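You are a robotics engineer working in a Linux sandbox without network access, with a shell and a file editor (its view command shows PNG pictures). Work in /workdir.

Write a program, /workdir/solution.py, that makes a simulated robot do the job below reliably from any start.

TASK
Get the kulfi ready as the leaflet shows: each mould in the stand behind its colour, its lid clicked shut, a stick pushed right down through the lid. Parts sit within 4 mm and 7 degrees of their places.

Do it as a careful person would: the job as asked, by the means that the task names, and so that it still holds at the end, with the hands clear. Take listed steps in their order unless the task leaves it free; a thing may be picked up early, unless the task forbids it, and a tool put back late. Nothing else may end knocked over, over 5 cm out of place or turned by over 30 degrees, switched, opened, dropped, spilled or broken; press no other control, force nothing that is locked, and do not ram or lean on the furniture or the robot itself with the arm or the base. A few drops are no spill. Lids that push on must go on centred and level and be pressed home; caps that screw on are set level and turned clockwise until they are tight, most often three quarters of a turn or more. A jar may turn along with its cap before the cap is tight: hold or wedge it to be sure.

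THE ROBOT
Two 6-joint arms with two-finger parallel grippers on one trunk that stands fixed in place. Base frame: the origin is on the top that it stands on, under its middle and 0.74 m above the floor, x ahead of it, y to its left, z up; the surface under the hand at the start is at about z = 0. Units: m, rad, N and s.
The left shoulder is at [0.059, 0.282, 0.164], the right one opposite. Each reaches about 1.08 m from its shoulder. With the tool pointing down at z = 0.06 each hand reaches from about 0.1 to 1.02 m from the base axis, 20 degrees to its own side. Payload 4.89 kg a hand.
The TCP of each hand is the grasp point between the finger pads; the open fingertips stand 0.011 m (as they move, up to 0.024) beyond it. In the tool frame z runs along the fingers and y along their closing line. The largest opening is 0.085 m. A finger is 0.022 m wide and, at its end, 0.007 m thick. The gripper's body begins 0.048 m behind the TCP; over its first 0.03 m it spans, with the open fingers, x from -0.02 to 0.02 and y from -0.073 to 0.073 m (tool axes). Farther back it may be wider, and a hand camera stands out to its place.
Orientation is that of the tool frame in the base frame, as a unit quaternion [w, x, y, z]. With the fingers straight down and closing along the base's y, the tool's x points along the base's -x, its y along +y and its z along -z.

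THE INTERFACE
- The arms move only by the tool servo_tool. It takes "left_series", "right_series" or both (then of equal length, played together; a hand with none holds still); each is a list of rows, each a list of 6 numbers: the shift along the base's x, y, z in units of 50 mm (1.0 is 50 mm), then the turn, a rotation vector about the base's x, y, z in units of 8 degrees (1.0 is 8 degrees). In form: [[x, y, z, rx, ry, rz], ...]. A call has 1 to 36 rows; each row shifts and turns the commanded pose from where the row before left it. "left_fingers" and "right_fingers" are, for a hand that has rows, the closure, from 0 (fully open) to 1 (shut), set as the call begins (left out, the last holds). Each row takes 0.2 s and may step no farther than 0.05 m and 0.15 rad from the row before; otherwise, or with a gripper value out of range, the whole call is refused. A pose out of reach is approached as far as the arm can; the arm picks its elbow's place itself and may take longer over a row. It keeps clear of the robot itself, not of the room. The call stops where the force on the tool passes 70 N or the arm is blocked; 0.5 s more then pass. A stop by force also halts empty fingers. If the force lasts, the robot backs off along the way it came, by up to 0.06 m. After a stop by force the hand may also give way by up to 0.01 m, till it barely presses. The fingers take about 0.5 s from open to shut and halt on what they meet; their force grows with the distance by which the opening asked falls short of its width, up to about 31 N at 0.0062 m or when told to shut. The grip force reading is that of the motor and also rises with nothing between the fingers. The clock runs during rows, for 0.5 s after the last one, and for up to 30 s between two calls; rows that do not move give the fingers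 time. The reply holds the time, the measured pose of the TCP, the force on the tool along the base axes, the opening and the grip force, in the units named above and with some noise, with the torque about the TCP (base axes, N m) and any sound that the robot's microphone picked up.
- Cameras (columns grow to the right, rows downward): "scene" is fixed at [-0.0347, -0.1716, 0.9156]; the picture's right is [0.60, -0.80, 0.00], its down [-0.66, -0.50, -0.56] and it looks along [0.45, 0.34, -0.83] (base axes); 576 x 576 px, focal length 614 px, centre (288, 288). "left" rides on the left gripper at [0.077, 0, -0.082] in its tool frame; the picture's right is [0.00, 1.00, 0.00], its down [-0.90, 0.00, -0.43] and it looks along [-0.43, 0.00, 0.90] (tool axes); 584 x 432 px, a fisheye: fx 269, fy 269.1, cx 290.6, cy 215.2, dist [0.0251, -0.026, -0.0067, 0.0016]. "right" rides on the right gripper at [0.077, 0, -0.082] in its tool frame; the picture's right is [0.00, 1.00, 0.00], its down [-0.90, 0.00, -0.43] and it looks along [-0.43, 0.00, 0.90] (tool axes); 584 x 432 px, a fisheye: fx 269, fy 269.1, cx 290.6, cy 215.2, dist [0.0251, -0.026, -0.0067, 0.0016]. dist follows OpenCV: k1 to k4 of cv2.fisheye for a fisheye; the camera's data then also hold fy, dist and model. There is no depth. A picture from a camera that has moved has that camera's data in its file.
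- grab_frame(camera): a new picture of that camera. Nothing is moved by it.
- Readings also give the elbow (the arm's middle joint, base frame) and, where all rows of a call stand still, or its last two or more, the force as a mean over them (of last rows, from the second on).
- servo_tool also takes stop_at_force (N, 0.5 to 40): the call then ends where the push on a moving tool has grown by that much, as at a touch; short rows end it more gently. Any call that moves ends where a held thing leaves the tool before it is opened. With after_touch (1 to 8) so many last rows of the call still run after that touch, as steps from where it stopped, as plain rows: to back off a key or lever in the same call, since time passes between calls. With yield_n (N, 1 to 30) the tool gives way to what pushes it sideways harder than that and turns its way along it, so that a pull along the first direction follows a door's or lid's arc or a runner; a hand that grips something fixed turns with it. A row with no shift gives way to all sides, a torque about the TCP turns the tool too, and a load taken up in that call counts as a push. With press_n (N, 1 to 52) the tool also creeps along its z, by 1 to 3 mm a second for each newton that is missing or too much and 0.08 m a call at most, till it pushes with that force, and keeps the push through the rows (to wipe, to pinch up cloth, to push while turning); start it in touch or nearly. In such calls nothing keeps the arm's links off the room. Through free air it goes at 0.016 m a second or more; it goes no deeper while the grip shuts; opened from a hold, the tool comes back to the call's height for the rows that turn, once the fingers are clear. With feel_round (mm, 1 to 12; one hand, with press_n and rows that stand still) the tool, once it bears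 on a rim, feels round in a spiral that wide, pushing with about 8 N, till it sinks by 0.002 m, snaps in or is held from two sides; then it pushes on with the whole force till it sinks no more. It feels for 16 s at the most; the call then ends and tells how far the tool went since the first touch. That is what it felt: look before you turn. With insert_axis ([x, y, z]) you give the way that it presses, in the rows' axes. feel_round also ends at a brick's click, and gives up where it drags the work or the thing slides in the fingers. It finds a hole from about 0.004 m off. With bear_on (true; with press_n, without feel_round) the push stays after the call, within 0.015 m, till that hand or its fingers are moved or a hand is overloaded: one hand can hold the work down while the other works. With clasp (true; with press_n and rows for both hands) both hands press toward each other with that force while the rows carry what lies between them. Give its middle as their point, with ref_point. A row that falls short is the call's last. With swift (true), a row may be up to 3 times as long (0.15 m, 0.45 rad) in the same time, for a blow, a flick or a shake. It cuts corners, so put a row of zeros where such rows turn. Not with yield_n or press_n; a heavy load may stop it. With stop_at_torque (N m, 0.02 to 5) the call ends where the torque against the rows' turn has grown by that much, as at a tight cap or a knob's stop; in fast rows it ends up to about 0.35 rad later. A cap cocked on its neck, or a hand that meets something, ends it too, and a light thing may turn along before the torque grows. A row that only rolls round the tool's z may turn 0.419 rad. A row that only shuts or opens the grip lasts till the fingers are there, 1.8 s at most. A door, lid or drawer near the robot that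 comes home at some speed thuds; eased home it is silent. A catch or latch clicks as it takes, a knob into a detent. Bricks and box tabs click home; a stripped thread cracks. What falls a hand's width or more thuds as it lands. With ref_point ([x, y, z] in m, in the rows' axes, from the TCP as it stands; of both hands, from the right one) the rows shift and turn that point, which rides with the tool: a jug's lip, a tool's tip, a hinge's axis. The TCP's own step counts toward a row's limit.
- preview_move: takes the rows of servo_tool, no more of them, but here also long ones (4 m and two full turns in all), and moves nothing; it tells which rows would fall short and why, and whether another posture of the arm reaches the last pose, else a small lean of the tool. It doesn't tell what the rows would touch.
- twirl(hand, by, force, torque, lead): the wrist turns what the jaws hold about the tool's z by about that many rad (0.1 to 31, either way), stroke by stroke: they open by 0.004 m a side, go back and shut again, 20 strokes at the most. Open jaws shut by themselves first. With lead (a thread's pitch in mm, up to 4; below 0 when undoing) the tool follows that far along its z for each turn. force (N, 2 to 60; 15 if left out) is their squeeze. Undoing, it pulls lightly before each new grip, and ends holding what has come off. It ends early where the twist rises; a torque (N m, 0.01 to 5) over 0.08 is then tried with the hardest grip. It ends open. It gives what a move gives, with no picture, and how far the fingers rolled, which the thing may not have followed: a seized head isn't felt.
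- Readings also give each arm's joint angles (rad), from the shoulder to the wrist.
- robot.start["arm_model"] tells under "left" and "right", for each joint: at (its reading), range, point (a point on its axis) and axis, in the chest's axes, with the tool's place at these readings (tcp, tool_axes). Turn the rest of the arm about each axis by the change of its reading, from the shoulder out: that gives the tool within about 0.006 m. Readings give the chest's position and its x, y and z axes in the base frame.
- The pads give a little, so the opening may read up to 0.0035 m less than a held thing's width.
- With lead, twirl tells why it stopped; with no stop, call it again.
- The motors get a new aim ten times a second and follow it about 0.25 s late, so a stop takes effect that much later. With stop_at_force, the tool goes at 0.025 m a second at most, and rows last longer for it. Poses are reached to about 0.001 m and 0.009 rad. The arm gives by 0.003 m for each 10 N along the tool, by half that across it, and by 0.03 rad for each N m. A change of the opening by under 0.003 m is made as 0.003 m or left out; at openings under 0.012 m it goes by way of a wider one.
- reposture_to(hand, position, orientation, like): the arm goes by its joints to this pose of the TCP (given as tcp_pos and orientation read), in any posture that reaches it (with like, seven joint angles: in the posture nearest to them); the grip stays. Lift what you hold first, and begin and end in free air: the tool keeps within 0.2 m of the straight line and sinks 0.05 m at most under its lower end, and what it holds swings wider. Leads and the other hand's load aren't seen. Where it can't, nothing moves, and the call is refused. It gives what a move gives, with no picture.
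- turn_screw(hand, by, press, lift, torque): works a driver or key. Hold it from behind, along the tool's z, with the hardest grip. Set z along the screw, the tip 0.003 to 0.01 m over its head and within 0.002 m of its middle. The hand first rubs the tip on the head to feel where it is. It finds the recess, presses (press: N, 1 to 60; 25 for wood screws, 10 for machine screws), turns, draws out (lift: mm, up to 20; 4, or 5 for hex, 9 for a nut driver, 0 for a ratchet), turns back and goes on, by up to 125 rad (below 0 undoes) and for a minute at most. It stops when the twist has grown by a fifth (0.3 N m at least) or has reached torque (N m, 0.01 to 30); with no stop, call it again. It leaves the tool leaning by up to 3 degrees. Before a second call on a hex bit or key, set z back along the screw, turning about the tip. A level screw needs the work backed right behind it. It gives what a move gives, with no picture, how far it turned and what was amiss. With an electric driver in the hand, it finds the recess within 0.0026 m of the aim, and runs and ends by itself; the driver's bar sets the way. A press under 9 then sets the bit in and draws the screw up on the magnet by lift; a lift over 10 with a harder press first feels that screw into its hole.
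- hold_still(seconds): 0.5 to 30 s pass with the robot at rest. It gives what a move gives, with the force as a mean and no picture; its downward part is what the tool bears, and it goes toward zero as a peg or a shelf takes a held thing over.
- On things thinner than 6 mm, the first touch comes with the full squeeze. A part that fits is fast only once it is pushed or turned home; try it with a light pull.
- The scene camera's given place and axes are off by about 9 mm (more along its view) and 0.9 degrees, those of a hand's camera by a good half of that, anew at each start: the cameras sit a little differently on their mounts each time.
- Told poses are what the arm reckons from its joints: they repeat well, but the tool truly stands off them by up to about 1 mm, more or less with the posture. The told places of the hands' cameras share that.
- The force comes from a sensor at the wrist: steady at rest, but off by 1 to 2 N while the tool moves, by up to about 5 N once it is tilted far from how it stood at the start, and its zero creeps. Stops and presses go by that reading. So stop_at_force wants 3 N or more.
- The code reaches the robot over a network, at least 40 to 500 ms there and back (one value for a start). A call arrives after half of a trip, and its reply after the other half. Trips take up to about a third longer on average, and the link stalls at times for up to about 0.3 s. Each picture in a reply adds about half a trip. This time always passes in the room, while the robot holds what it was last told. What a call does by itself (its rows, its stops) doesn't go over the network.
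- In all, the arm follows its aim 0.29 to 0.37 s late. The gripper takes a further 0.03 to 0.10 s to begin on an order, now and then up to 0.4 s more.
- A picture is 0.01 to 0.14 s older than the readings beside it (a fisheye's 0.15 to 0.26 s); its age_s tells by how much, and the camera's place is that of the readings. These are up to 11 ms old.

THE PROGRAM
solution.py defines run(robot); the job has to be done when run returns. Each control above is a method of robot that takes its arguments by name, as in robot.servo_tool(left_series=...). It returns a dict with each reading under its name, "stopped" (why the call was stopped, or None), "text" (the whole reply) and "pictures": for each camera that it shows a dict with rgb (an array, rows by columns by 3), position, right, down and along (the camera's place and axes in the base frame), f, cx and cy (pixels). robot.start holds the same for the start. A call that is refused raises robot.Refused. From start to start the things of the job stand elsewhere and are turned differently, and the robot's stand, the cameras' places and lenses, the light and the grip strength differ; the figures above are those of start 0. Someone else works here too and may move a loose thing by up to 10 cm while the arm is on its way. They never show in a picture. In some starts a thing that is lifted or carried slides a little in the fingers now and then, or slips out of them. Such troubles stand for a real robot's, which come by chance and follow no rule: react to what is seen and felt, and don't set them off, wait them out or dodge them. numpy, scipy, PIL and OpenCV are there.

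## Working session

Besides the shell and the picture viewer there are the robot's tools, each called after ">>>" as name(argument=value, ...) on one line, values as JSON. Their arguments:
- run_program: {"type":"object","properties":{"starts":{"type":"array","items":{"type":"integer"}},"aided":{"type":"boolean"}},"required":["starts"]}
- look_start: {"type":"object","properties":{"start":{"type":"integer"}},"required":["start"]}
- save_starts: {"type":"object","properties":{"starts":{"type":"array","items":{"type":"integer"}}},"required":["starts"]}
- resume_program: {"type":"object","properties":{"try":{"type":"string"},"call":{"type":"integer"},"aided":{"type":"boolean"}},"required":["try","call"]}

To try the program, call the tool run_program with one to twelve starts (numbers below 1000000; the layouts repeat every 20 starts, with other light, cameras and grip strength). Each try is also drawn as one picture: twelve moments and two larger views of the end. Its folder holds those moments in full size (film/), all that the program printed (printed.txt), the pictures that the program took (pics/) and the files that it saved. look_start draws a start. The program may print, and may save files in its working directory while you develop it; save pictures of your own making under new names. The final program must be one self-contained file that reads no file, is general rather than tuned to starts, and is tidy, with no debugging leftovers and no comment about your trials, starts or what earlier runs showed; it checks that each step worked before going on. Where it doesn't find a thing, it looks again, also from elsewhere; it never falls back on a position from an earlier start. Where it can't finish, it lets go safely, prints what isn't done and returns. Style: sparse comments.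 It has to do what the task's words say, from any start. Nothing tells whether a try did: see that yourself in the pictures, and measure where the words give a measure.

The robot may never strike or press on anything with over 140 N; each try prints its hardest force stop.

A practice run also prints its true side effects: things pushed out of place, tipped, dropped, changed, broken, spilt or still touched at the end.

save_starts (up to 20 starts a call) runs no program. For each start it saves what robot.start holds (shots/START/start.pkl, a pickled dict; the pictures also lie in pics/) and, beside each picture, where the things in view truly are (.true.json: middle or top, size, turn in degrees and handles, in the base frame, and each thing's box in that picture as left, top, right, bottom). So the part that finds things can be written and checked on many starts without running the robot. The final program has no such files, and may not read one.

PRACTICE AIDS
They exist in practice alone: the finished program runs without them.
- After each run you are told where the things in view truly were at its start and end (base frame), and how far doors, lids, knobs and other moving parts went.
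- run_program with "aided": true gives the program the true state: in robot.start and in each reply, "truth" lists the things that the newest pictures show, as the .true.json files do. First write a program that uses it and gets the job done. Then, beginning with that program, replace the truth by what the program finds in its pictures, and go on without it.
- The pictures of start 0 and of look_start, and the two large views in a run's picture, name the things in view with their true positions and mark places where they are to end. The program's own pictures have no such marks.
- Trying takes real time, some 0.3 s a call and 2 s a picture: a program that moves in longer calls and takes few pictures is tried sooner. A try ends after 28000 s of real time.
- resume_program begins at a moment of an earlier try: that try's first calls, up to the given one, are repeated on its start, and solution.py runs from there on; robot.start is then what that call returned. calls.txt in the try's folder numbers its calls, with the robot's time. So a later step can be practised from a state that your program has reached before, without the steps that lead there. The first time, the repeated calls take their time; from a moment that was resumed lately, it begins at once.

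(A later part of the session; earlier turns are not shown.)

View /workdir/dev/a.png

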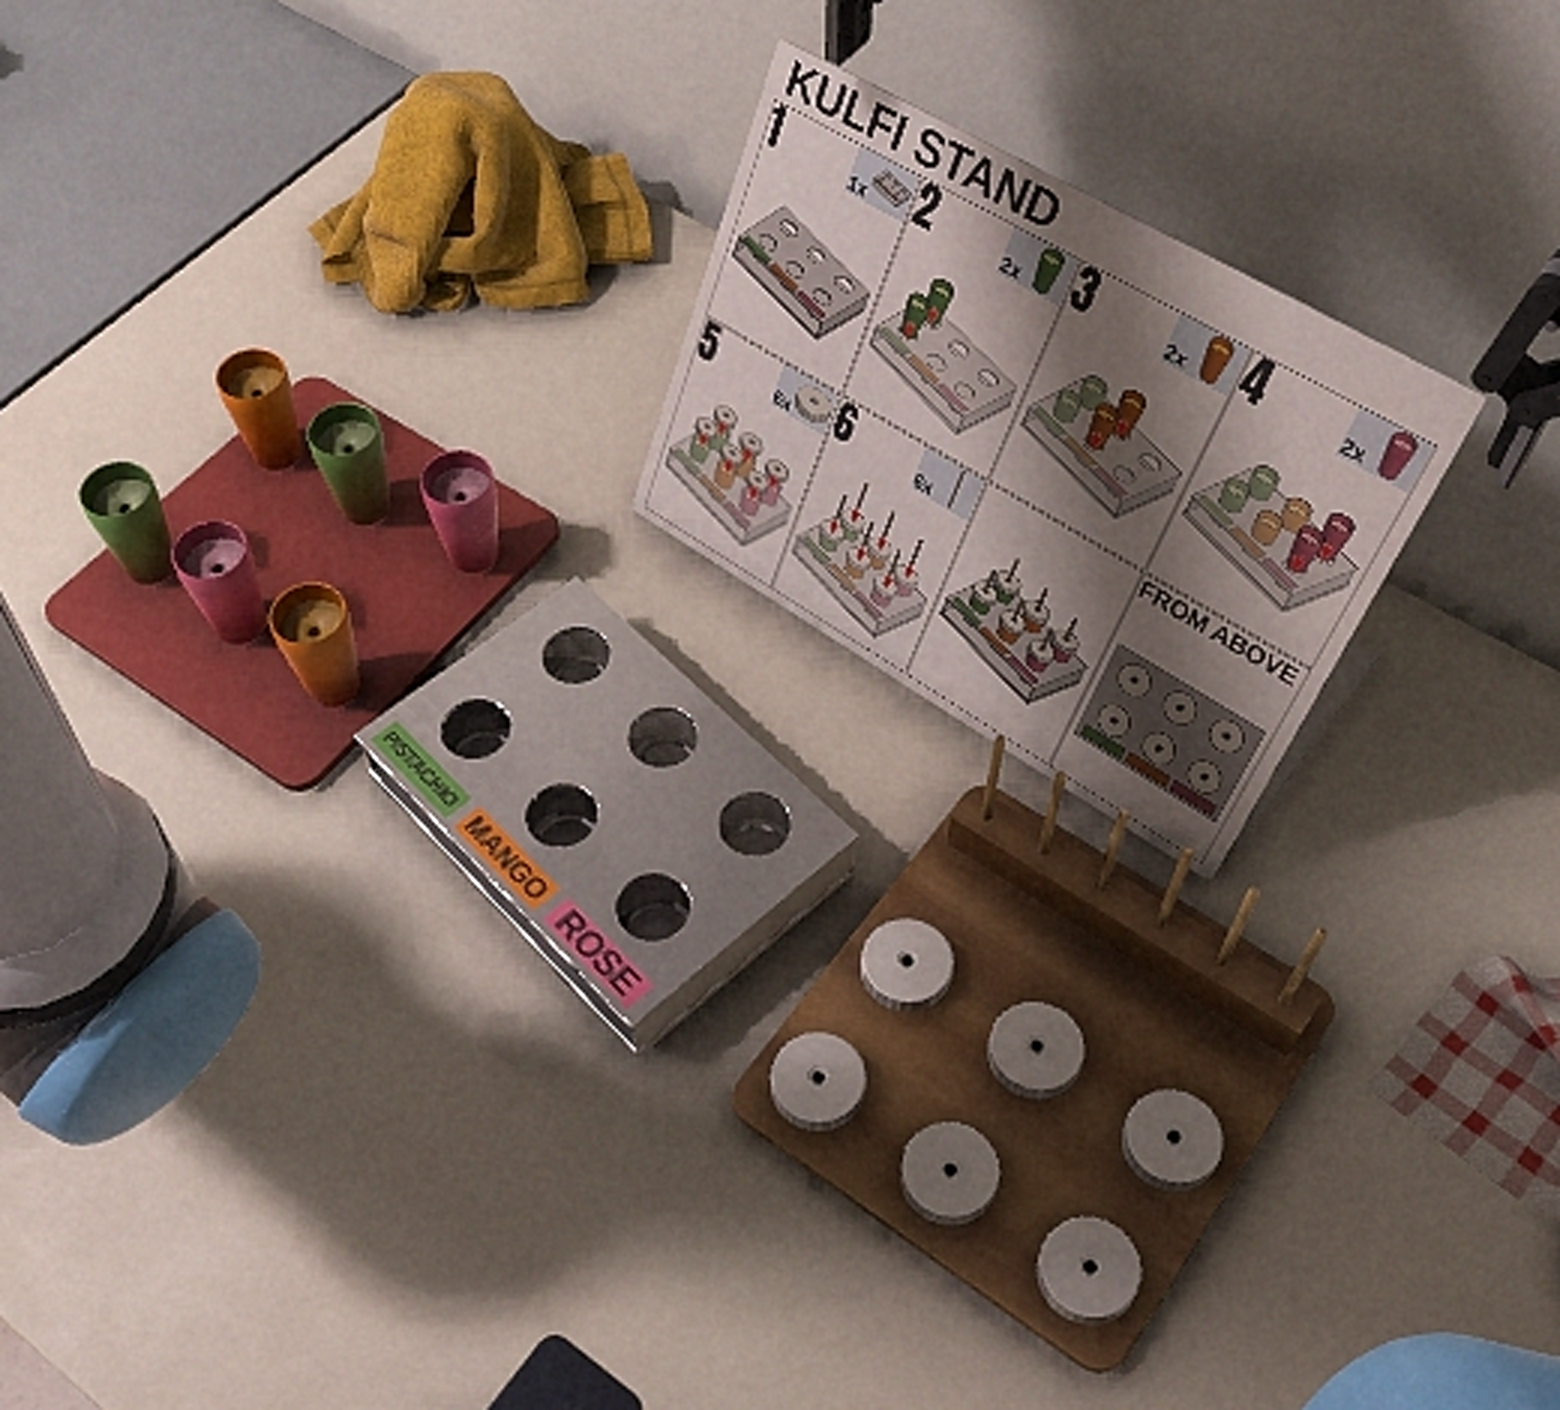

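View /workdir/dev/m1.png

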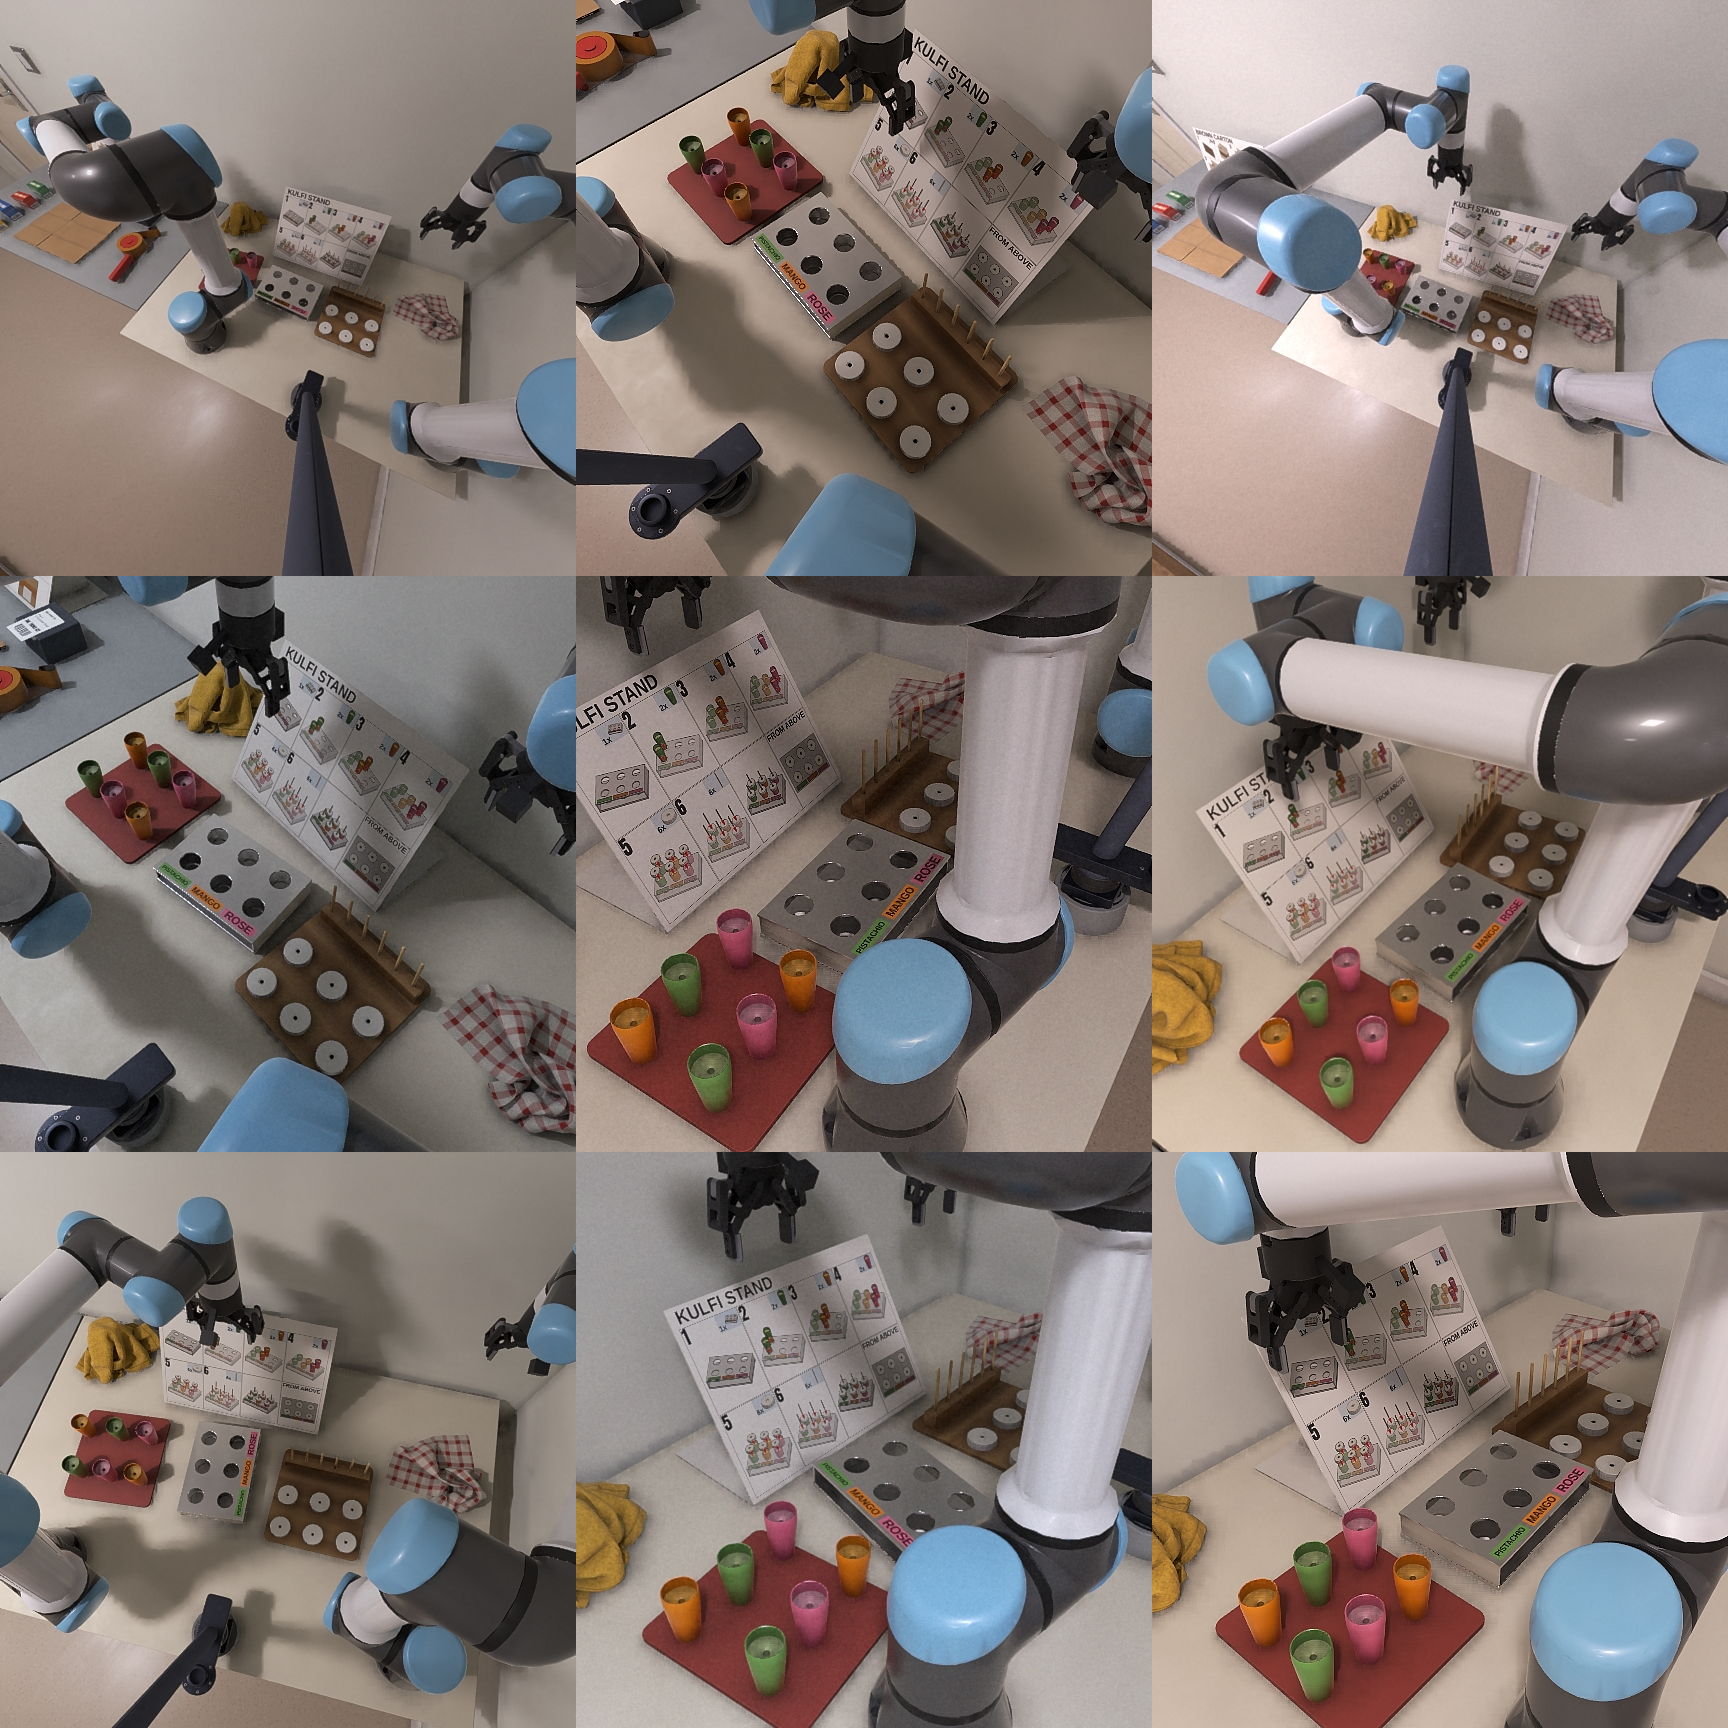

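View /workdir/dev/m2.png

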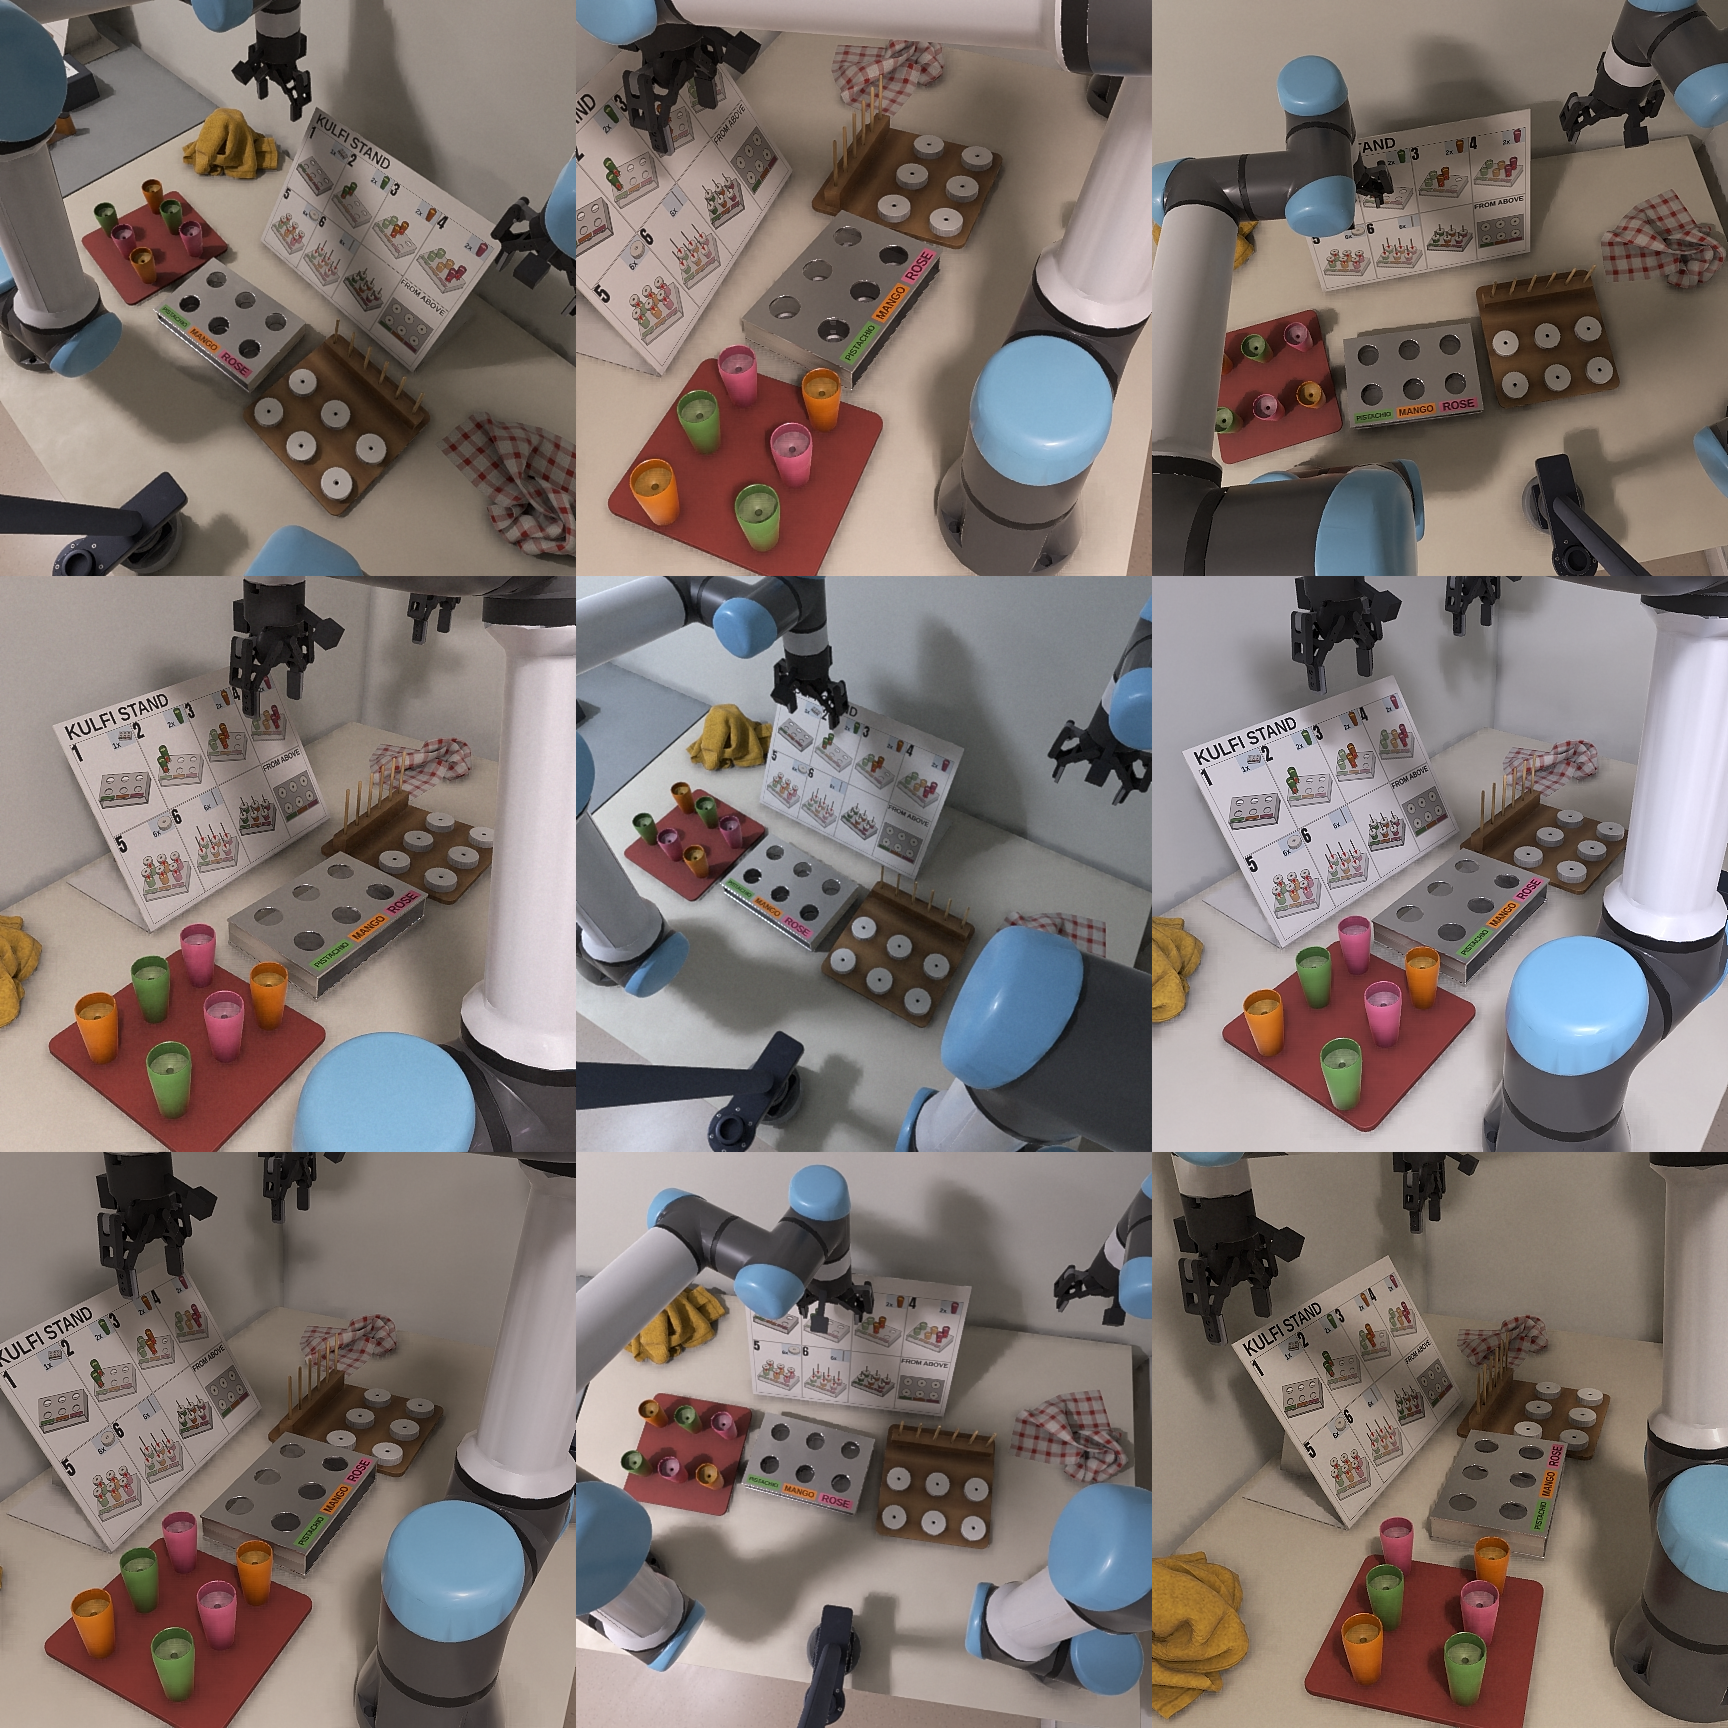

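```bash
cd /workdir; python3 - <<'E'
import pickle,numpy as np
for s in range(20):
    d=pickle.load(open(f'shots/{s}/start.pkl','rb'))
    p=d['pictures']
    print(s,d['left_tcp_pos'],d['left_orientation'],d['right_tcp_pos'],d['right_orientation'],d['chest position'],d['arm_model']['left']['point'][0],[ (k,p[k]['f'],p[k]['cx'],p[k]['cy'],p[k]['rgb'].shape) for k in ['left','right']], p['left']['dist'])
E
python3 -c "import scipy,cv2,numpy;print(scipy.__version__,cv2.__version__,numpy.__version__)"
```

```text
0 [0.5731, 0.2831, 0.3554] [0.001, -0.001, 1.0, 0.001] [0.535, -0.1683, 0.3395] [0.0, 0.0, 1.0, 0.0] [0.0001, 0.0001, 0.1641] [0.06, 0.42, 0.0] [('left', 269.0, 290.6, 215.2, (432, 584, 3)), ('right', 269.0, 290.6, 215.2, (432, 584, 3))] [ 0.0251 -0.026  -0.0067  0.0016]
1 [0.3995, 0.8315, 0.3002] [0.0, -0.001, 1.0, 0.001] [0.5255, -0.1969, 0.332] [0.001, 0.0, 1.0, 0.001] [-0.0, -0.0001, 0.164] [0.06, 0.42, 0.0] [('left', 269.0, 290.6, 215.2, (432, 584, 3)), ('right', 269.0, 290.6, 215.2, (432, 584, 3))] [ 0.0251 -0.026  -0.0067  0.0016]
2 [0.5046, 0.2454, 0.2503] [0.0, 0.0, 1.0, 0.0] [0.5455, -0.1286, 0.3551] [0.0, 0.0, 1.0, 0.0] [0.0, 0.0001, 0.1639] [0.06, 0.42, 0.0] [('left', 269.0, 290.6, 215.2, (432, 584, 3)), ('right', 269.0, 290.6, 215.2, (432, 584, 3))] [ 0.0251 -0.026  -0.0067  0.0016]
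3 [0.5121, 0.2291, 0.3249] [0.0, 0.0, 1.0, 0.0] [0.4987, -0.2567, 0.2727] [0.0, 0.0, 1.0, 0.0] [-0.0001, -0.0, 0.164] [0.06, 0.42, 0.0] [('left', 269.0, 290.6, 215.2, (432, 584, 3)), ('right', 269.0, 290.6, 215.2, (432, 584, 3))] [ 0.0251 -0.026  -0.0067  0.0016]
4 [0.4829, 0.2858, 0.3101] [0.0, 0.0, 1.0, 0.0] [0.5406, -0.151, 0.3556] [0.0, 0.0, 1.0, 0.0] [-0.0001, 0.0002, 0.1639] [0.06, 0.42, 0.0] [('left', 269.0, 290.6, 215.2, (432, 584, 3)), ('right', 269.0, 290.6, 215.2, (432, 584, 3))] [ 0.0251 -0.026  -0.0067  0.0016]
5 [0.5315, 0.1798, 0.3419] [0.0, 0.0, 1.0, 0.0] [0.5103, -0.2335, 0.3251] [0.0, -0.001, 1.0, 0.0] [0.0001, -0.0, 0.164] [0.06, 0.42, 0.0] [('left', 269.0, 290.6, 215.2, (432, 584, 3)), ('right', 269.0, 290.6, 215.2, (432, 584, 3))] [ 0.0251 -0.026  -0.0067  0.0016]
6 [0.486, 0.2801, 0.297] [0.0, 0.0, 1.0, 0.0] [0.5617, -0.2081, 0.3342] [0.0, 0.0, 1.0, 0.0] [0.0, 0.0003, 0.164] [0.06, 0.42, 0.0] [('left', 269.0, 290.6, 215.2, (432, 584, 3)), ('right', 269.0, 290.6, 215.2, (432, 584, 3))] [ 0.0251 -0.026  -0.0067  0.0016]
7 [0.5535, 0.0906, 0.3385] [0.0, 0.0, 1.0, 0.0] [0.6205, -0.467, 0.3477] [0.0, 0.0, 1.0, 0.0] [0.0, -0.0002, 0.164] [0.06, 0.42, 0.0] [('left', 269.0, 290.6, 215.2, (432, 584, 3)), ('right', 269.0, 290.6, 215.2, (432, 584, 3))] [ 0.0251 -0.026  -0.0067  0.0016]
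8 [0.5222, 0.2048, 0.351] [0.0, 0.0, 1.0, 0.0] [0.5259, -0.1963, 0.2975] [0.001, 0.0, 1.0, 0.0] [0.0, 0.0001, 0.1639] [0.06, 0.42, 0.0] [('left', 269.0, 290.6, 215.2, (432, 584, 3)), ('right', 269.0, 290.6, 215.2, (432, 584, 3))] [ 0.0251 -0.026  -0.0067  0.0016]
9 [0.5284, 0.3293, 0.2477] [0.0, 0.0, 1.0, 0.0] [0.544, -0.1352, 0.2795] [-0.001, 0.0, 1.0, 0.001] [-0.0001, 0.0, 0.164] [0.06, 0.42, 0.0] [('left', 269.0, 290.6, 215.2, (432, 584, 3)), ('right', 269.0, 290.6, 215.2, (432, 584, 3))] [ 0.0251 -0.026  -0.0067  0.0016]
10 [0.6241, 0.3891, 0.2502] [0.0, 0.0, 1.0, 0.0] [0.5302, -0.1838, 0.3434] [0.0, 0.0, 1.0, 0.0] [-0.0, 0.0001, 0.164] [0.06, 0.42, 0.0] [('left', 269.0, 290.6, 215.2, (432, 584, 3)), ('right', 269.0, 290.6, 215.2, (432, 584, 3))] [ 0.0251 -0.026  -0.0067  0.0016]
11 [0.5008, 0.2518, 0.2769] [0.0, 0.0, 1.0, -0.001] [0.5365, -0.1644, 0.3109] [0.0, 0.0, 1.0, 0.0] [-0.0, 0.0, 0.1641] [0.06, 0.42, 0.0] [('left', 269.0, 290.6, 215.2, (432, 584, 3)), ('right', 269.0, 290.6, 215.2, (432, 584, 3))] [ 0.0251 -0.026  -0.0067  0.0016]
12 [0.4996, 0.2549, 0.2517] [0.0, 0.0, 1.0, 0.0] [0.5379, -0.1592, 0.2923] [0.0, 0.0, 1.0, 0.0] [0.0001, -0.0, 0.164] [0.06, 0.42, 0.0] [('left', 269.0, 290.6, 215.2, (432, 584, 3)), ('right', 269.0, 290.6, 215.2, (432, 584, 3))] [ 0.0251 -0.026  -0.0067  0.0016]
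13 [0.4749, 0.0064, 0.2866] [0.0, -0.001, 1.0, 0.0] [0.4506, -0.3984, 0.2993] [0.0, -0.001, 1.0, -0.001] [0.0001, -0.0001, 0.1641] [0.06, 0.42, 0.0] [('left', 269.0, 290.6, 215.2, (432, 584, 3)), ('right', 269.0, 290.6, 215.2, (432, 584, 3))] [ 0.0251 -0.026  -0.0067  0.0016]
14 [0.5607, 0.2622, 0.29] [0.001, -0.001, 1.0, 0.0] [0.5777, -0.2413, 0.3528] [0.0, -0.001, 1.0, 0.0] [-0.0001, -0.0002, 0.1639] [0.06, 0.42, 0.0] [('left', 269.0, 290.6, 215.2, (432, 584, 3)), ('right', 269.0, 290.6, 215.2, (432, 584, 3))] [ 0.0251 -0.026  -0.0067  0.0016]
15 [0.5293, 0.1857, 0.3453] [0.0, 0.0, 1.0, 0.0] [0.5906, -0.2348, 0.3225] [0.0, -0.001, 1.0, 0.0] [0.0, 0.0, 0.164] [0.06, 0.42, 0.0] [('left', 269.0, 290.6, 215.2, (432, 584, 3)), ('right', 269.0, 290.6, 215.2, (432, 584, 3))] [ 0.0251 -0.026  -0.0067  0.0016]
16 [0.5128, 0.2272, 0.3304] [0.0, 0.0, 1.0, 0.0] [0.5316, -0.1788, 0.3174] [0.0, 0.0, 1.0, 0.0] [0.0001, 0.0, 0.1639] [0.06, 0.42, 0.0] [('left', 269.0, 290.6, 215.2, (432, 584, 3)), ('right', 269.0, 290.6, 215.2, (432, 584, 3))] [ 0.0251 -0.026  -0.0067  0.0016]
17 [0.5547, 0.0817, 0.2622] [0.0, 0.0, 1.0, 0.0] [0.6304, -0.3657, 0.2677] [0.002, -0.001, 1.0, -0.002] [-0.0001, -0.0001, 0.1639] [0.06, 0.42, 0.0] [('left', 269.0, 290.6, 215.2, (432, 584, 3)), ('right', 269.0, 290.6, 215.2, (432, 584, 3))] [ 0.0251 -0.026  -0.0067  0.0016]
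18 [0.6266, 0.3597, 0.3133] [0.001, 0.0, 1.0, 0.0] [0.5929, -0.1615, 0.3112] [0.0, 0.0, 1.0, 0.0] [-0.0001, -0.0, 0.164] [0.06, 0.42, 0.0] [('left', 269.0, 290.6, 215.2, (432, 584, 3)), ('right', 269.0, 290.6, 215.2, (432, 584, 3))] [ 0.0251 -0.026  -0.0067  0.0016]
19 [0.5127, 0.2275, 0.3341] [0.001, 0.003, 1.0, -0.001] [0.5981, -0.2891, 0.254] [0.0, 0.0, 1.0, 0.0] [-0.0, 0.0001, 0.1639] [0.06, 0.42, 0.0] [('left', 269.0, 290.6, 215.2, (432, 584, 3)), ('right', 269.0, 290.6, 215.2, (432, 584, 3))] [ 0.0251 -0.026  -0.0067  0.0016]
1.16.1 4.12.0 2.3.5
```

```bash
cd /workdir; cat > dev/base.py <<'E'
import numpy as np, cv2, pickle, os, time
from scipy.spatial.transform import Rotation as Rot
DOWN = np.diag([-1., 1., -1.])
def rot(q): return Rot.from_quat([q[1], q[2], q[3], q[0]]).as_matrix()
def ori(yaw=0., pitch=0., roll=0.):
    return Rot.from_euler('xyz', [roll, pitch, yaw], degrees=True).as_matrix() @ DOWN
class Arm:
    def __init__(s, robot, side):
        s.r, s.side = robot, side
        s.take(robot.start)
    def take(s, d):
        s.d = d
        s.p = np.array(d[s.side+'_tcp_pos']); s.R = rot(d[s.side+'_orientation'])
        return d
    def rows(s, p, R=None, step=0.045, turn=0.14):
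        R = s.R if R is None else R
        dp = np.array(p)-s.p; dr = Rot.from_matrix(R@s.R.T).as_rotvec()
        n = max(1, int(np.ceil(max(np.linalg.norm(dp)/step, np.linalg.norm(dr)/turn))))
        return [list(map(float,np.r_[dp/n/0.05, np.degrees(dr)/n/8]))]*n
    def go(s, p, R=None, fingers=None, step=0.045, hold=0, **kw):
        rows = s.rows(p, R, step)+[[0.]*6]*hold
        if fingers is not None: kw[s.side+'_fingers'] = fingers
        t=time.time()
        d = s.take(s.r.servo_tool(**{s.side+'_series': rows}, **kw))
        print(s.side, 'go', np.round(p,4), '->', s.p, d['stopped'], 'F', d[s.side+'_contact_force'], 'w', d[s.side+'_grip_width'], d[s.side+'_grip_force'], list(d.get('pictures',{})), 'clk', d['clock'], 'real %.1f'%(time.time()-t))
        return d
E
cat dev/base.py > solution.py; cat >> solution.py <<'E'
def run(robot):
    print(os.getcwd(), os.listdir('.'), os.path.exists('/workdir/dev'), os.cpu_count())
    print([m for m in dir(robot) if not m.startswith('_')])
    print(robot.start.get('truth'))
    L=Arm(robot,'left'); R=Arm(robot,'right')
    d=L.go(L.p+[0,0,0.03]); print(d['text']); print(d.keys())
    print(robot.preview_move(left_series=[[-7,3,0,0,0,0],[0,0,-3,0,0,0],[0,0,-3,0,0,0]]))
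    log=[]
    def shot():
        t=time.time(); d=robot.grab_frame(camera='left'); print('grab',time.time()-t, d.keys()); log.append(d); return d
    R.go([0.45,-0.45,0.36])
    L.go([0.36,0.2,0.36]); d=shot(); print(d['text']); print(d.get('truth'))
    L.go([0.33,0.2,0.18]); shot()
    L.go([0.33,0.2,0.10]); shot()
    L.go([0.33,0.2,0.20])
    L.go([0.35,0.46,0.20]); shot()
    L.go([0.35,0.46,0.13]); shot()
    L.go([0.33,0.2,0.20])
    L.go([0.33,-0.06,0.20]); shot()
    L.go([0.30,-0.06,0.08]); shot()
    L.go([0.36,-0.06,0.16]); shot()
    pickle.dump(log,open('log.pkl','wb'))
E
```

```text
(no output)
```

>>> run_program(starts=[0], aided=true)

```text
start 0: the program ran to its end; ended at 20 s after 21 calls; force stops 0; side effects: none; picture: runs/002_start0/film.png
truly, at the start (base frame, m): kulfi stand middle [0.317, 0.206, 0.022], turned -100.0 degrees; green mould middle [0.398, 0.467, 0.046], turned -89.0 degrees; bamboo stick middle [0.427, 0.029, 0.064], turned -90.0 degrees; green mould middle [0.287, 0.541, 0.046], turned -89.0 degrees; bamboo stick middle [0.427, -0.007, 0.064], turned -90.0 degrees; orange mould middle [0.289, 0.389, 0.046], turned -89.0 degrees; bamboo stick middle [0.427, -0.043, 0.064], turned -90.0 degrees; orange mould middle [0.397, 0.543, 0.046], turned -89.0 degrees; bamboo stick middle [0.427, -0.079, 0.064], turned -90.0 degrees; pink mould middle [0.288, 0.465, 0.046], turned -89.0 degrees; bamboo stick middle [0.427, -0.115, 0.064], turned -90.0 degrees; pink mould middle [0.41, 0.388, 0.046], turned 38.0 degrees; bamboo stick middle [0.427, -0.151, 0.064], turned -90.0 degrees; mould lid middle [0.259, 0.019, 0.016], turned 90.0 degrees; mould lid middle [0.259, -0.061, 0.016], turned 90.0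 degrees; mould lid middle [0.259, -0.141, 0.016], turned 90.0 degrees
truly, at the end (base frame, m): kulfi stand middle [0.317, 0.206, 0.022], turned -100.0 degrees; green mould middle [0.398, 0.467, 0.046], turned -89.0 degrees; bamboo stick middle [0.427, 0.029, 0.064], turned -90.0 degrees; green mould middle [0.287, 0.541, 0.046], turned -89.0 degrees; bamboo stick middle [0.427, -0.007, 0.064], turned -90.0 degrees; orange mould middle [0.289, 0.389, 0.046], turned -89.0 degrees; bamboo stick middle [0.427, -0.043, 0.064], turned -90.0 degrees; orange mould middle [0.397, 0.543, 0.046], turned -89.0 degrees; bamboo stick middle [0.427, -0.079, 0.064], turned -90.0 degrees; pink mould middle [0.288, 0.465, 0.046], turned -89.0 degrees; bamboo stick middle [0.427, -0.115, 0.064], turned -90.0 degrees; pink mould middle [0.41, 0.388, 0.046], turned 38.0 degrees; bamboo stick middle [0.427, -0.151, 0.064], turned -90.0 degrees; mould lid middle [0.259, 0.019, 0.016], turned 90.0 degrees; mould lid middle [0.259, -0.061, 0.016], turned 90.0 degrees; mould lid middle [0.259, -0.141, 0.016], turned 90.0 degrees
'tilt': 0, 'foot_top_z': [0.009, 0.083]}, {'name': 'bamboo stick', 'centre': [0.427, -0.115, 0.064], 'size': [0.005, 0.005, 0.11], 'yaw': -90.0, 'tilt': 0, 'foot_top_z': [0.009, 0.119]}, {'name': 'pink mould', 'centre': [0.41, 0.388, 0.046], 'size': [0.042, 0.042, 0.074], 'yaw': 38.0, 'tilt': 0, 'foot_top_z': [0.009, 0.083]}, {'name': 'bamboo stick', 'centre': [0.427, -0.151, 0.064], 'size': [0.005, 0.005, 0.11], 'yaw': -90.0, 'tilt': 0, 'foot_top_z': [0.009, 0.119]}, {'name': 'mould lid', 'centre': [0.259, 0.019, 0.016], 'size': [0.048, 0.048, 0.013], 'yaw': 90.0, 'tilt': 0, 'foot_top_z': [0.009, 0.022]}, {'name': 'mould lid', 'centre': [0.259, -0.061, 0.016],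 'size': [0.048, 0.048, 0.013], 'yaw': 90.0, 'tilt': 0, 'foot_top_z': [0.009, 0.022]}, {'name': 'mould lid', 'centre': [0.259, -0.141, 0.016], 'size': [0.048, 0.048, 0.013], 'yaw': 90.0, 'tilt': 0, 'foot_top_z': [0.009, 0.022]}]
left go [0.33 0.2  0.18] -> [0.3301 0.1997 0.1799] None F [-0.1, -0.7, 0.5] w 0.0852 0.1 [] clk 7.8 real 1.3
grab 0.6225955486297607 dict_keys(['stopped', 'text', 'taken', 'truth', 'pictures'])
left go [0.33 0.2  0.1 ] -> [0.3303 0.2002 0.1009] None F [-0.2, -0.4, 0.0] w 0.0852 0.0 [] clk 9.0 real 0.8
grab 0.5434298515319824 dict_keys(['stopped', 'text', 'taken', 'truth', 'pictures'])
left go [0.33 0.2  0.2 ] -> [0.3295 0.2003 0.1996] None F [0.6, -0.4, -0.2] w 0.0852 0.0 [] clk 10.4 real 0.9
left go [0.35 0.46 0.2 ] -> [0.3497 0.4602 0.1999] None F [-0.3, -0.5, 0.6] w 0.0852 0.1 [] clk 12.3 real 1.3
grab 0.6373410224914551 dict_keys(['stopped', 'text', 'taken', 'truth', 'pictures'])
left go [0.35 0.46 0.13] -> [0.35   0.46   0.1308] None F [-0.2, -0.9, 0.7] w 0.0852 0.2 [] clk 13.5 real 0.8
grab 0.5584099292755127 dict_keys(['stopped', 'text', 'taken', 'truth', 'pictures'])
left go [0.33 0.2  0.2 ] -> [0.3295 0.1997 0.1997] None F [-0.5, -0.3, 0.5] w 0.0852 0.0 [] clk 15.6 real 1.4
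left go [ 0.33 -0.06  0.2 ] -> [ 0.3303 -0.06    0.2001] None F [-0.1, -0.1, -0.1] w 0.0852 0.2 [] clk 17.5 real 1.3
grab 0.658583402633667 dict_keys(['stopped', 'text', 'taken', 'truth', 'pictures'])
left go [ 0.3  -0.06  0.08] -> [ 0.3006 -0.0598  0.08  ] None F [-0.2, -0.5, 0.0] w 0.0852 0.1 [] clk 18.9 real 1.0
grab 0.5553648471832275 dict_keys(['stopped', 'text', 'taken', 'truth', 'pictures'])
left go [ 0.36 -0.06  0.16] -> [ 0.3604 -0.0599  0.1604] None F [-0.2, -0.6, -0.2] w 0.0852 0.1 [] clk 20.3 real 0.9
grab 0.5631251335144043 dict_keys(['stopped', 'text', 'taken', 'truth', 'pictures'])
```

```bash
cd /workdir; ls -R runs/002_start0 | head -60; cut -c1-600 runs/002_start0/printed.txt | head -70; cat runs/002_start0/calls.txt | cut -c1-200
```

```text
runs/002_start0:
calls.txt
film
film.png
log.pkl
pics
printed.txt
solution.py

runs/002_start0/film:
00_0s.png
01_0s.png
02_6s.png
03_6s.png
04_6s.png
05_12s.png
06_12s.png
07_17s.png
08_17s.png
09_17s.png
10_20s.png
11_20s.png

runs/002_start0/pics:
000_left.json
000_left.png
000_right.json
000_right.png
000_scene.json
000_scene.png
006_left.json
006_left.png
008_left.json
008_left.png
010_left.json
010_left.png
014_left.json
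014_left.png
016_left.json
016_left.png
020_left.json
020_left.png
022_left.json
022_left.png
024_left.json
024_left.png
/workdir/runs/002_start0 ['.link', 'solution.py', 'printed.txt', 'pics'] True 2
['Refused', 'start']
[{'name': 'kulfi stand', 'centre': [0.317, 0.206, 0.022], 'size': [0.236, 0.16, 0.044], 'yaw': -100.0, 'tilt': 0, 'foot_top_z': [0.0, 0.044]}, {'name': 'green mould', 'centre': [0.398, 0.467, 0.046], 'size': [0.042, 0.042, 0.074], 'yaw': -89.0, 'tilt': 0, 'foot_top_z': [0.009, 0.083]}, {'name': 'bamboo stick', 'centre': [0.427, 0.029, 0.064], 'size': [0.005, 0.005, 0.11], 'yaw': -90.0, 'tilt': 0, 'foot_top_z': [0.009, 0.119]}, {'name': 'green mould', 'centre': [0.287, 0.541, 0.046], 'size': [0.042, 0.042, 0.074], 'yaw': -89.0, 'tilt': 0, 'foot_top_z': [0.009, 0.083]}, {'name': 'bamboo stick', 
left go [0.5731 0.2831 0.3854] -> [0.573  0.2827 0.3853] None F [0.2, 0.1, -0.6] w 0.0852 0.1 [] clk 0.9 real 0.6
clock: 0.9
left_tcp_pos: [0.573, 0.2827, 0.3853]
left_orientation: [0.001, -0.001, 1.0, 0.001]
left_contact_force: [0.2, 0.1, -0.6]
left_wrist_torque: [0.0, 0.01, -0.01]
left_grip_width: 0.0852
left_grip_force: 0.1
left_joint angles: [0.007, 0.056, 0.0, 1.417, 1.475, 1.573, 0.009]
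left_elbow: [0.083, 0.413, 0.5881]
right_tcp_pos: [0.535, -0.1683, 0.3395]
right_orientation: [0.0, 0.0, 1.0, 0.0]
right_contact_force: [0.0, 0.1, 0.0]
right_wrist_torque: [-0.02, 0.01, -0.01]
right_grip_width: 0.0852
right_grip_force: 0.0
right_joint angles: [0.236, 0.068, 0.0, 1.518, 1.587, 1.571, 0.236]
right_elbow: [0.0868, -0.4059, 0.5882]
left joints allow a turn about the tool's z of: [2.967, -2.967]
chest position: [0.0001, 0.0001, 0.1641]
chest axes: [[1.0, 0.0, 0.0], [0.0, 1.0, 0.0], [0.0, 0.0, 1.0]]
dict_keys(['stopped', 'text', 'clock', 'left_tcp_pos', 'left_orientation', 'left_contact_force', 'left_wrist_torque', 'left_grip_width', 'left_grip_force', 'left_joint angles', 'left_elbow', 'right_tcp_pos', 'right_orientation', 'right_contact_force', 'right_wrist_torque', 'right_grip_width', 'right_grip_force', 'right_joint angles', 'right_elbow', "left joints allow a turn about the tool's z of", 'chest position', 'chest axes', 'truth', 'pictures'])
{'stopped': None, 'text': "left hand would fall short: row 2, 3 (row 2: the arm would meet the robot's body; short by 0.12 m and 0.0 rad; no clear posture reaches the last pose from here; it does with the tool turned by [0.0, 0.262, 0.0] rad about the base axes)", 'left hand would fall short': "row 2, 3 (row 2: the arm would meet the robot's body; short by 0.12 m and 0.0 rad; no clear posture reaches the last pose from here; it does with the tool turned by [0.0, 0.262, 0.0] rad about the base axes)", 'truth': [{'name': 'kulfi stand', 'centre': [0.317, 0.206, 0.022], 'size': [0.236, 0.16, 0.044
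right go [ 0.45 -0.45  0.36] -> [ 0.4697 -0.3709  0.3547] stopped in row 7 (right hand): the arm was blocked (forearm on something outside); the commanded pose is now the measured one F [0.4, -0.3, -0.3] w 0.0852 0.1 [] clk 3.8 real 2.0
left go [0.36 0.2  0.36] -> [0.3599 0.1993 0.3598] None F [0.1, -0.9, -0.2] w 0.0852 0.1 [] clk 5.8 real 1.4
grab 0.7776191234588623 dict_keys(['stopped', 'text', 'taken', 'truth', 'pictures'])
taken
[{'name': 'kulfi stand', 'centre': [0.317, 0.206, 0.022], 'size': [0.236, 0.16, 0.044], 'yaw': -100.0, 'tilt': 0, 'foot_top_z': [0.0, 0.044]}, {'name': 'green mould', 'centre': [0.398, 0.467, 0.046], 'size': [0.042, 0.042, 0.074], 'yaw': -89.0, 'tilt': 0, 'foot_top_z': [0.009, 0.083]}, {'name': 'bamboo stick', 'centre': [0.427, 0.029, 0.064], 'size': [0.005, 0.005, 0.11], 'yaw': -90.0, 'tilt': 0, 'foot_top_z': [0.009, 0.119]}, {'name': 'green mould', 'centre': [0.287, 0.541, 0.046], 'size': [0.042, 0.042, 0.074], 'yaw': -89.0, 'tilt': 0, 'foot_top_z': [0.009, 0.083]}, {'name': 'bamboo stick', 
left go [0.33 0.2  0.18] -> [0.3301 0.1997 0.1799] None F [-0.1, -0.7, 0.5] w 0.0852 0.1 [] clk 7.8 real 1.3
grab 0.6225955486297607 dict_keys(['stopped', 'text', 'taken', 'truth', 'pictures'])
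left go [0.33 0.2  0.1 ] -> [0.3303 0.2002 0.1009] None F [-0.2, -0.4, 0.0] w 0.0852 0.0 [] clk 9.0 real 0.8
grab 0.5434298515319824 dict_keys(['stopped', 'text', 'taken', 'truth', 'pictures'])
left go [0.33 0.2  0.2 ] -> [0.3295 0.2003 0.1996] None F [0.6, -0.4, -0.2] w 0.0852 0.0 [] clk 10.4 real 0.9
left go [0.35 0.46 0.2 ] -> [0.3497 0.4602 0.1999] None F [-0.3, -0.5, 0.6] w 0.0852 0.1 [] clk 12.3 real 1.3
grab 0.6373410224914551 dict_keys(['stopped', 'text', 'taken', 'truth', 'pictures'])
left go [0.35 0.46 0.13] -> [0.35   0.46   0.1308] None F [-0.2, -0.9, 0.7] w 0.0852 0.2 [] clk 13.5 real 0.8
grab 0.5584099292755127 dict_keys(['stopped', 'text', 'taken', 'truth', 'pictures'])
left go [0.33 0.2  0.2 ] -> [0.3295 0.1997 0.1997] None F [-0.5, -0.3, 0.5] w 0.0852 0.0 [] clk 15.6 real 1.4
left go [ 0.33 -0.06  0.2 ] -> [ 0.3303 -0.06    0.2001] None F [-0.1, -0.1, -0.1] w 0.0852 0.2 [] clk 17.5 real 1.3
grab 0.658583402633667 dict_keys(['stopped', 'text', 'taken', 'truth', 'pictures'])
left go [ 0.3  -0.06  0.08] -> [ 0.3006 -0.0598  0.08  ] None F [-0.2, -0.5, 0.0] w 0.0852 0.1 [] clk 18.9 real 1.0
grab 0.5553648471832275 dict_keys(['stopped', 'text', 'taken', 'truth', 'pictures'])
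left go [ 0.36 -0.06  0.16] -> [ 0.3604 -0.0599  0.1604] None F [-0.2, -0.6, -0.2] w 0.0852 0.1 [] clk 20.3 real 0.9
grab 0.5631251335144043 dict_keys(['stopped', 'text', 'taken', 'truth', 'pictures'])
1 0.9 s servo_tool
2 1.0 s preview_move
3 3.8 s servo_tool
4 5.8 s servo_tool
5 5.9 s grab_frame
6 7.8 s servo_tool
7 7.9 s grab_frame
8 9.0 s servo_tool
9 9.1 s grab_frame
10 10.4 s servo_tool
11 12.3 s servo_tool
12 12.4 s grab_frame
13 13.5 s servo_tool
14 13.6 s grab_frame
15 15.6 s servo_tool
16 17.5 s servo_tool
17 17.5 s grab_frame
18 18.9 s servo_tool
19 19.0 s grab_frame
20 20.3 s servo_tool
21 20.4 s grab_frame
```

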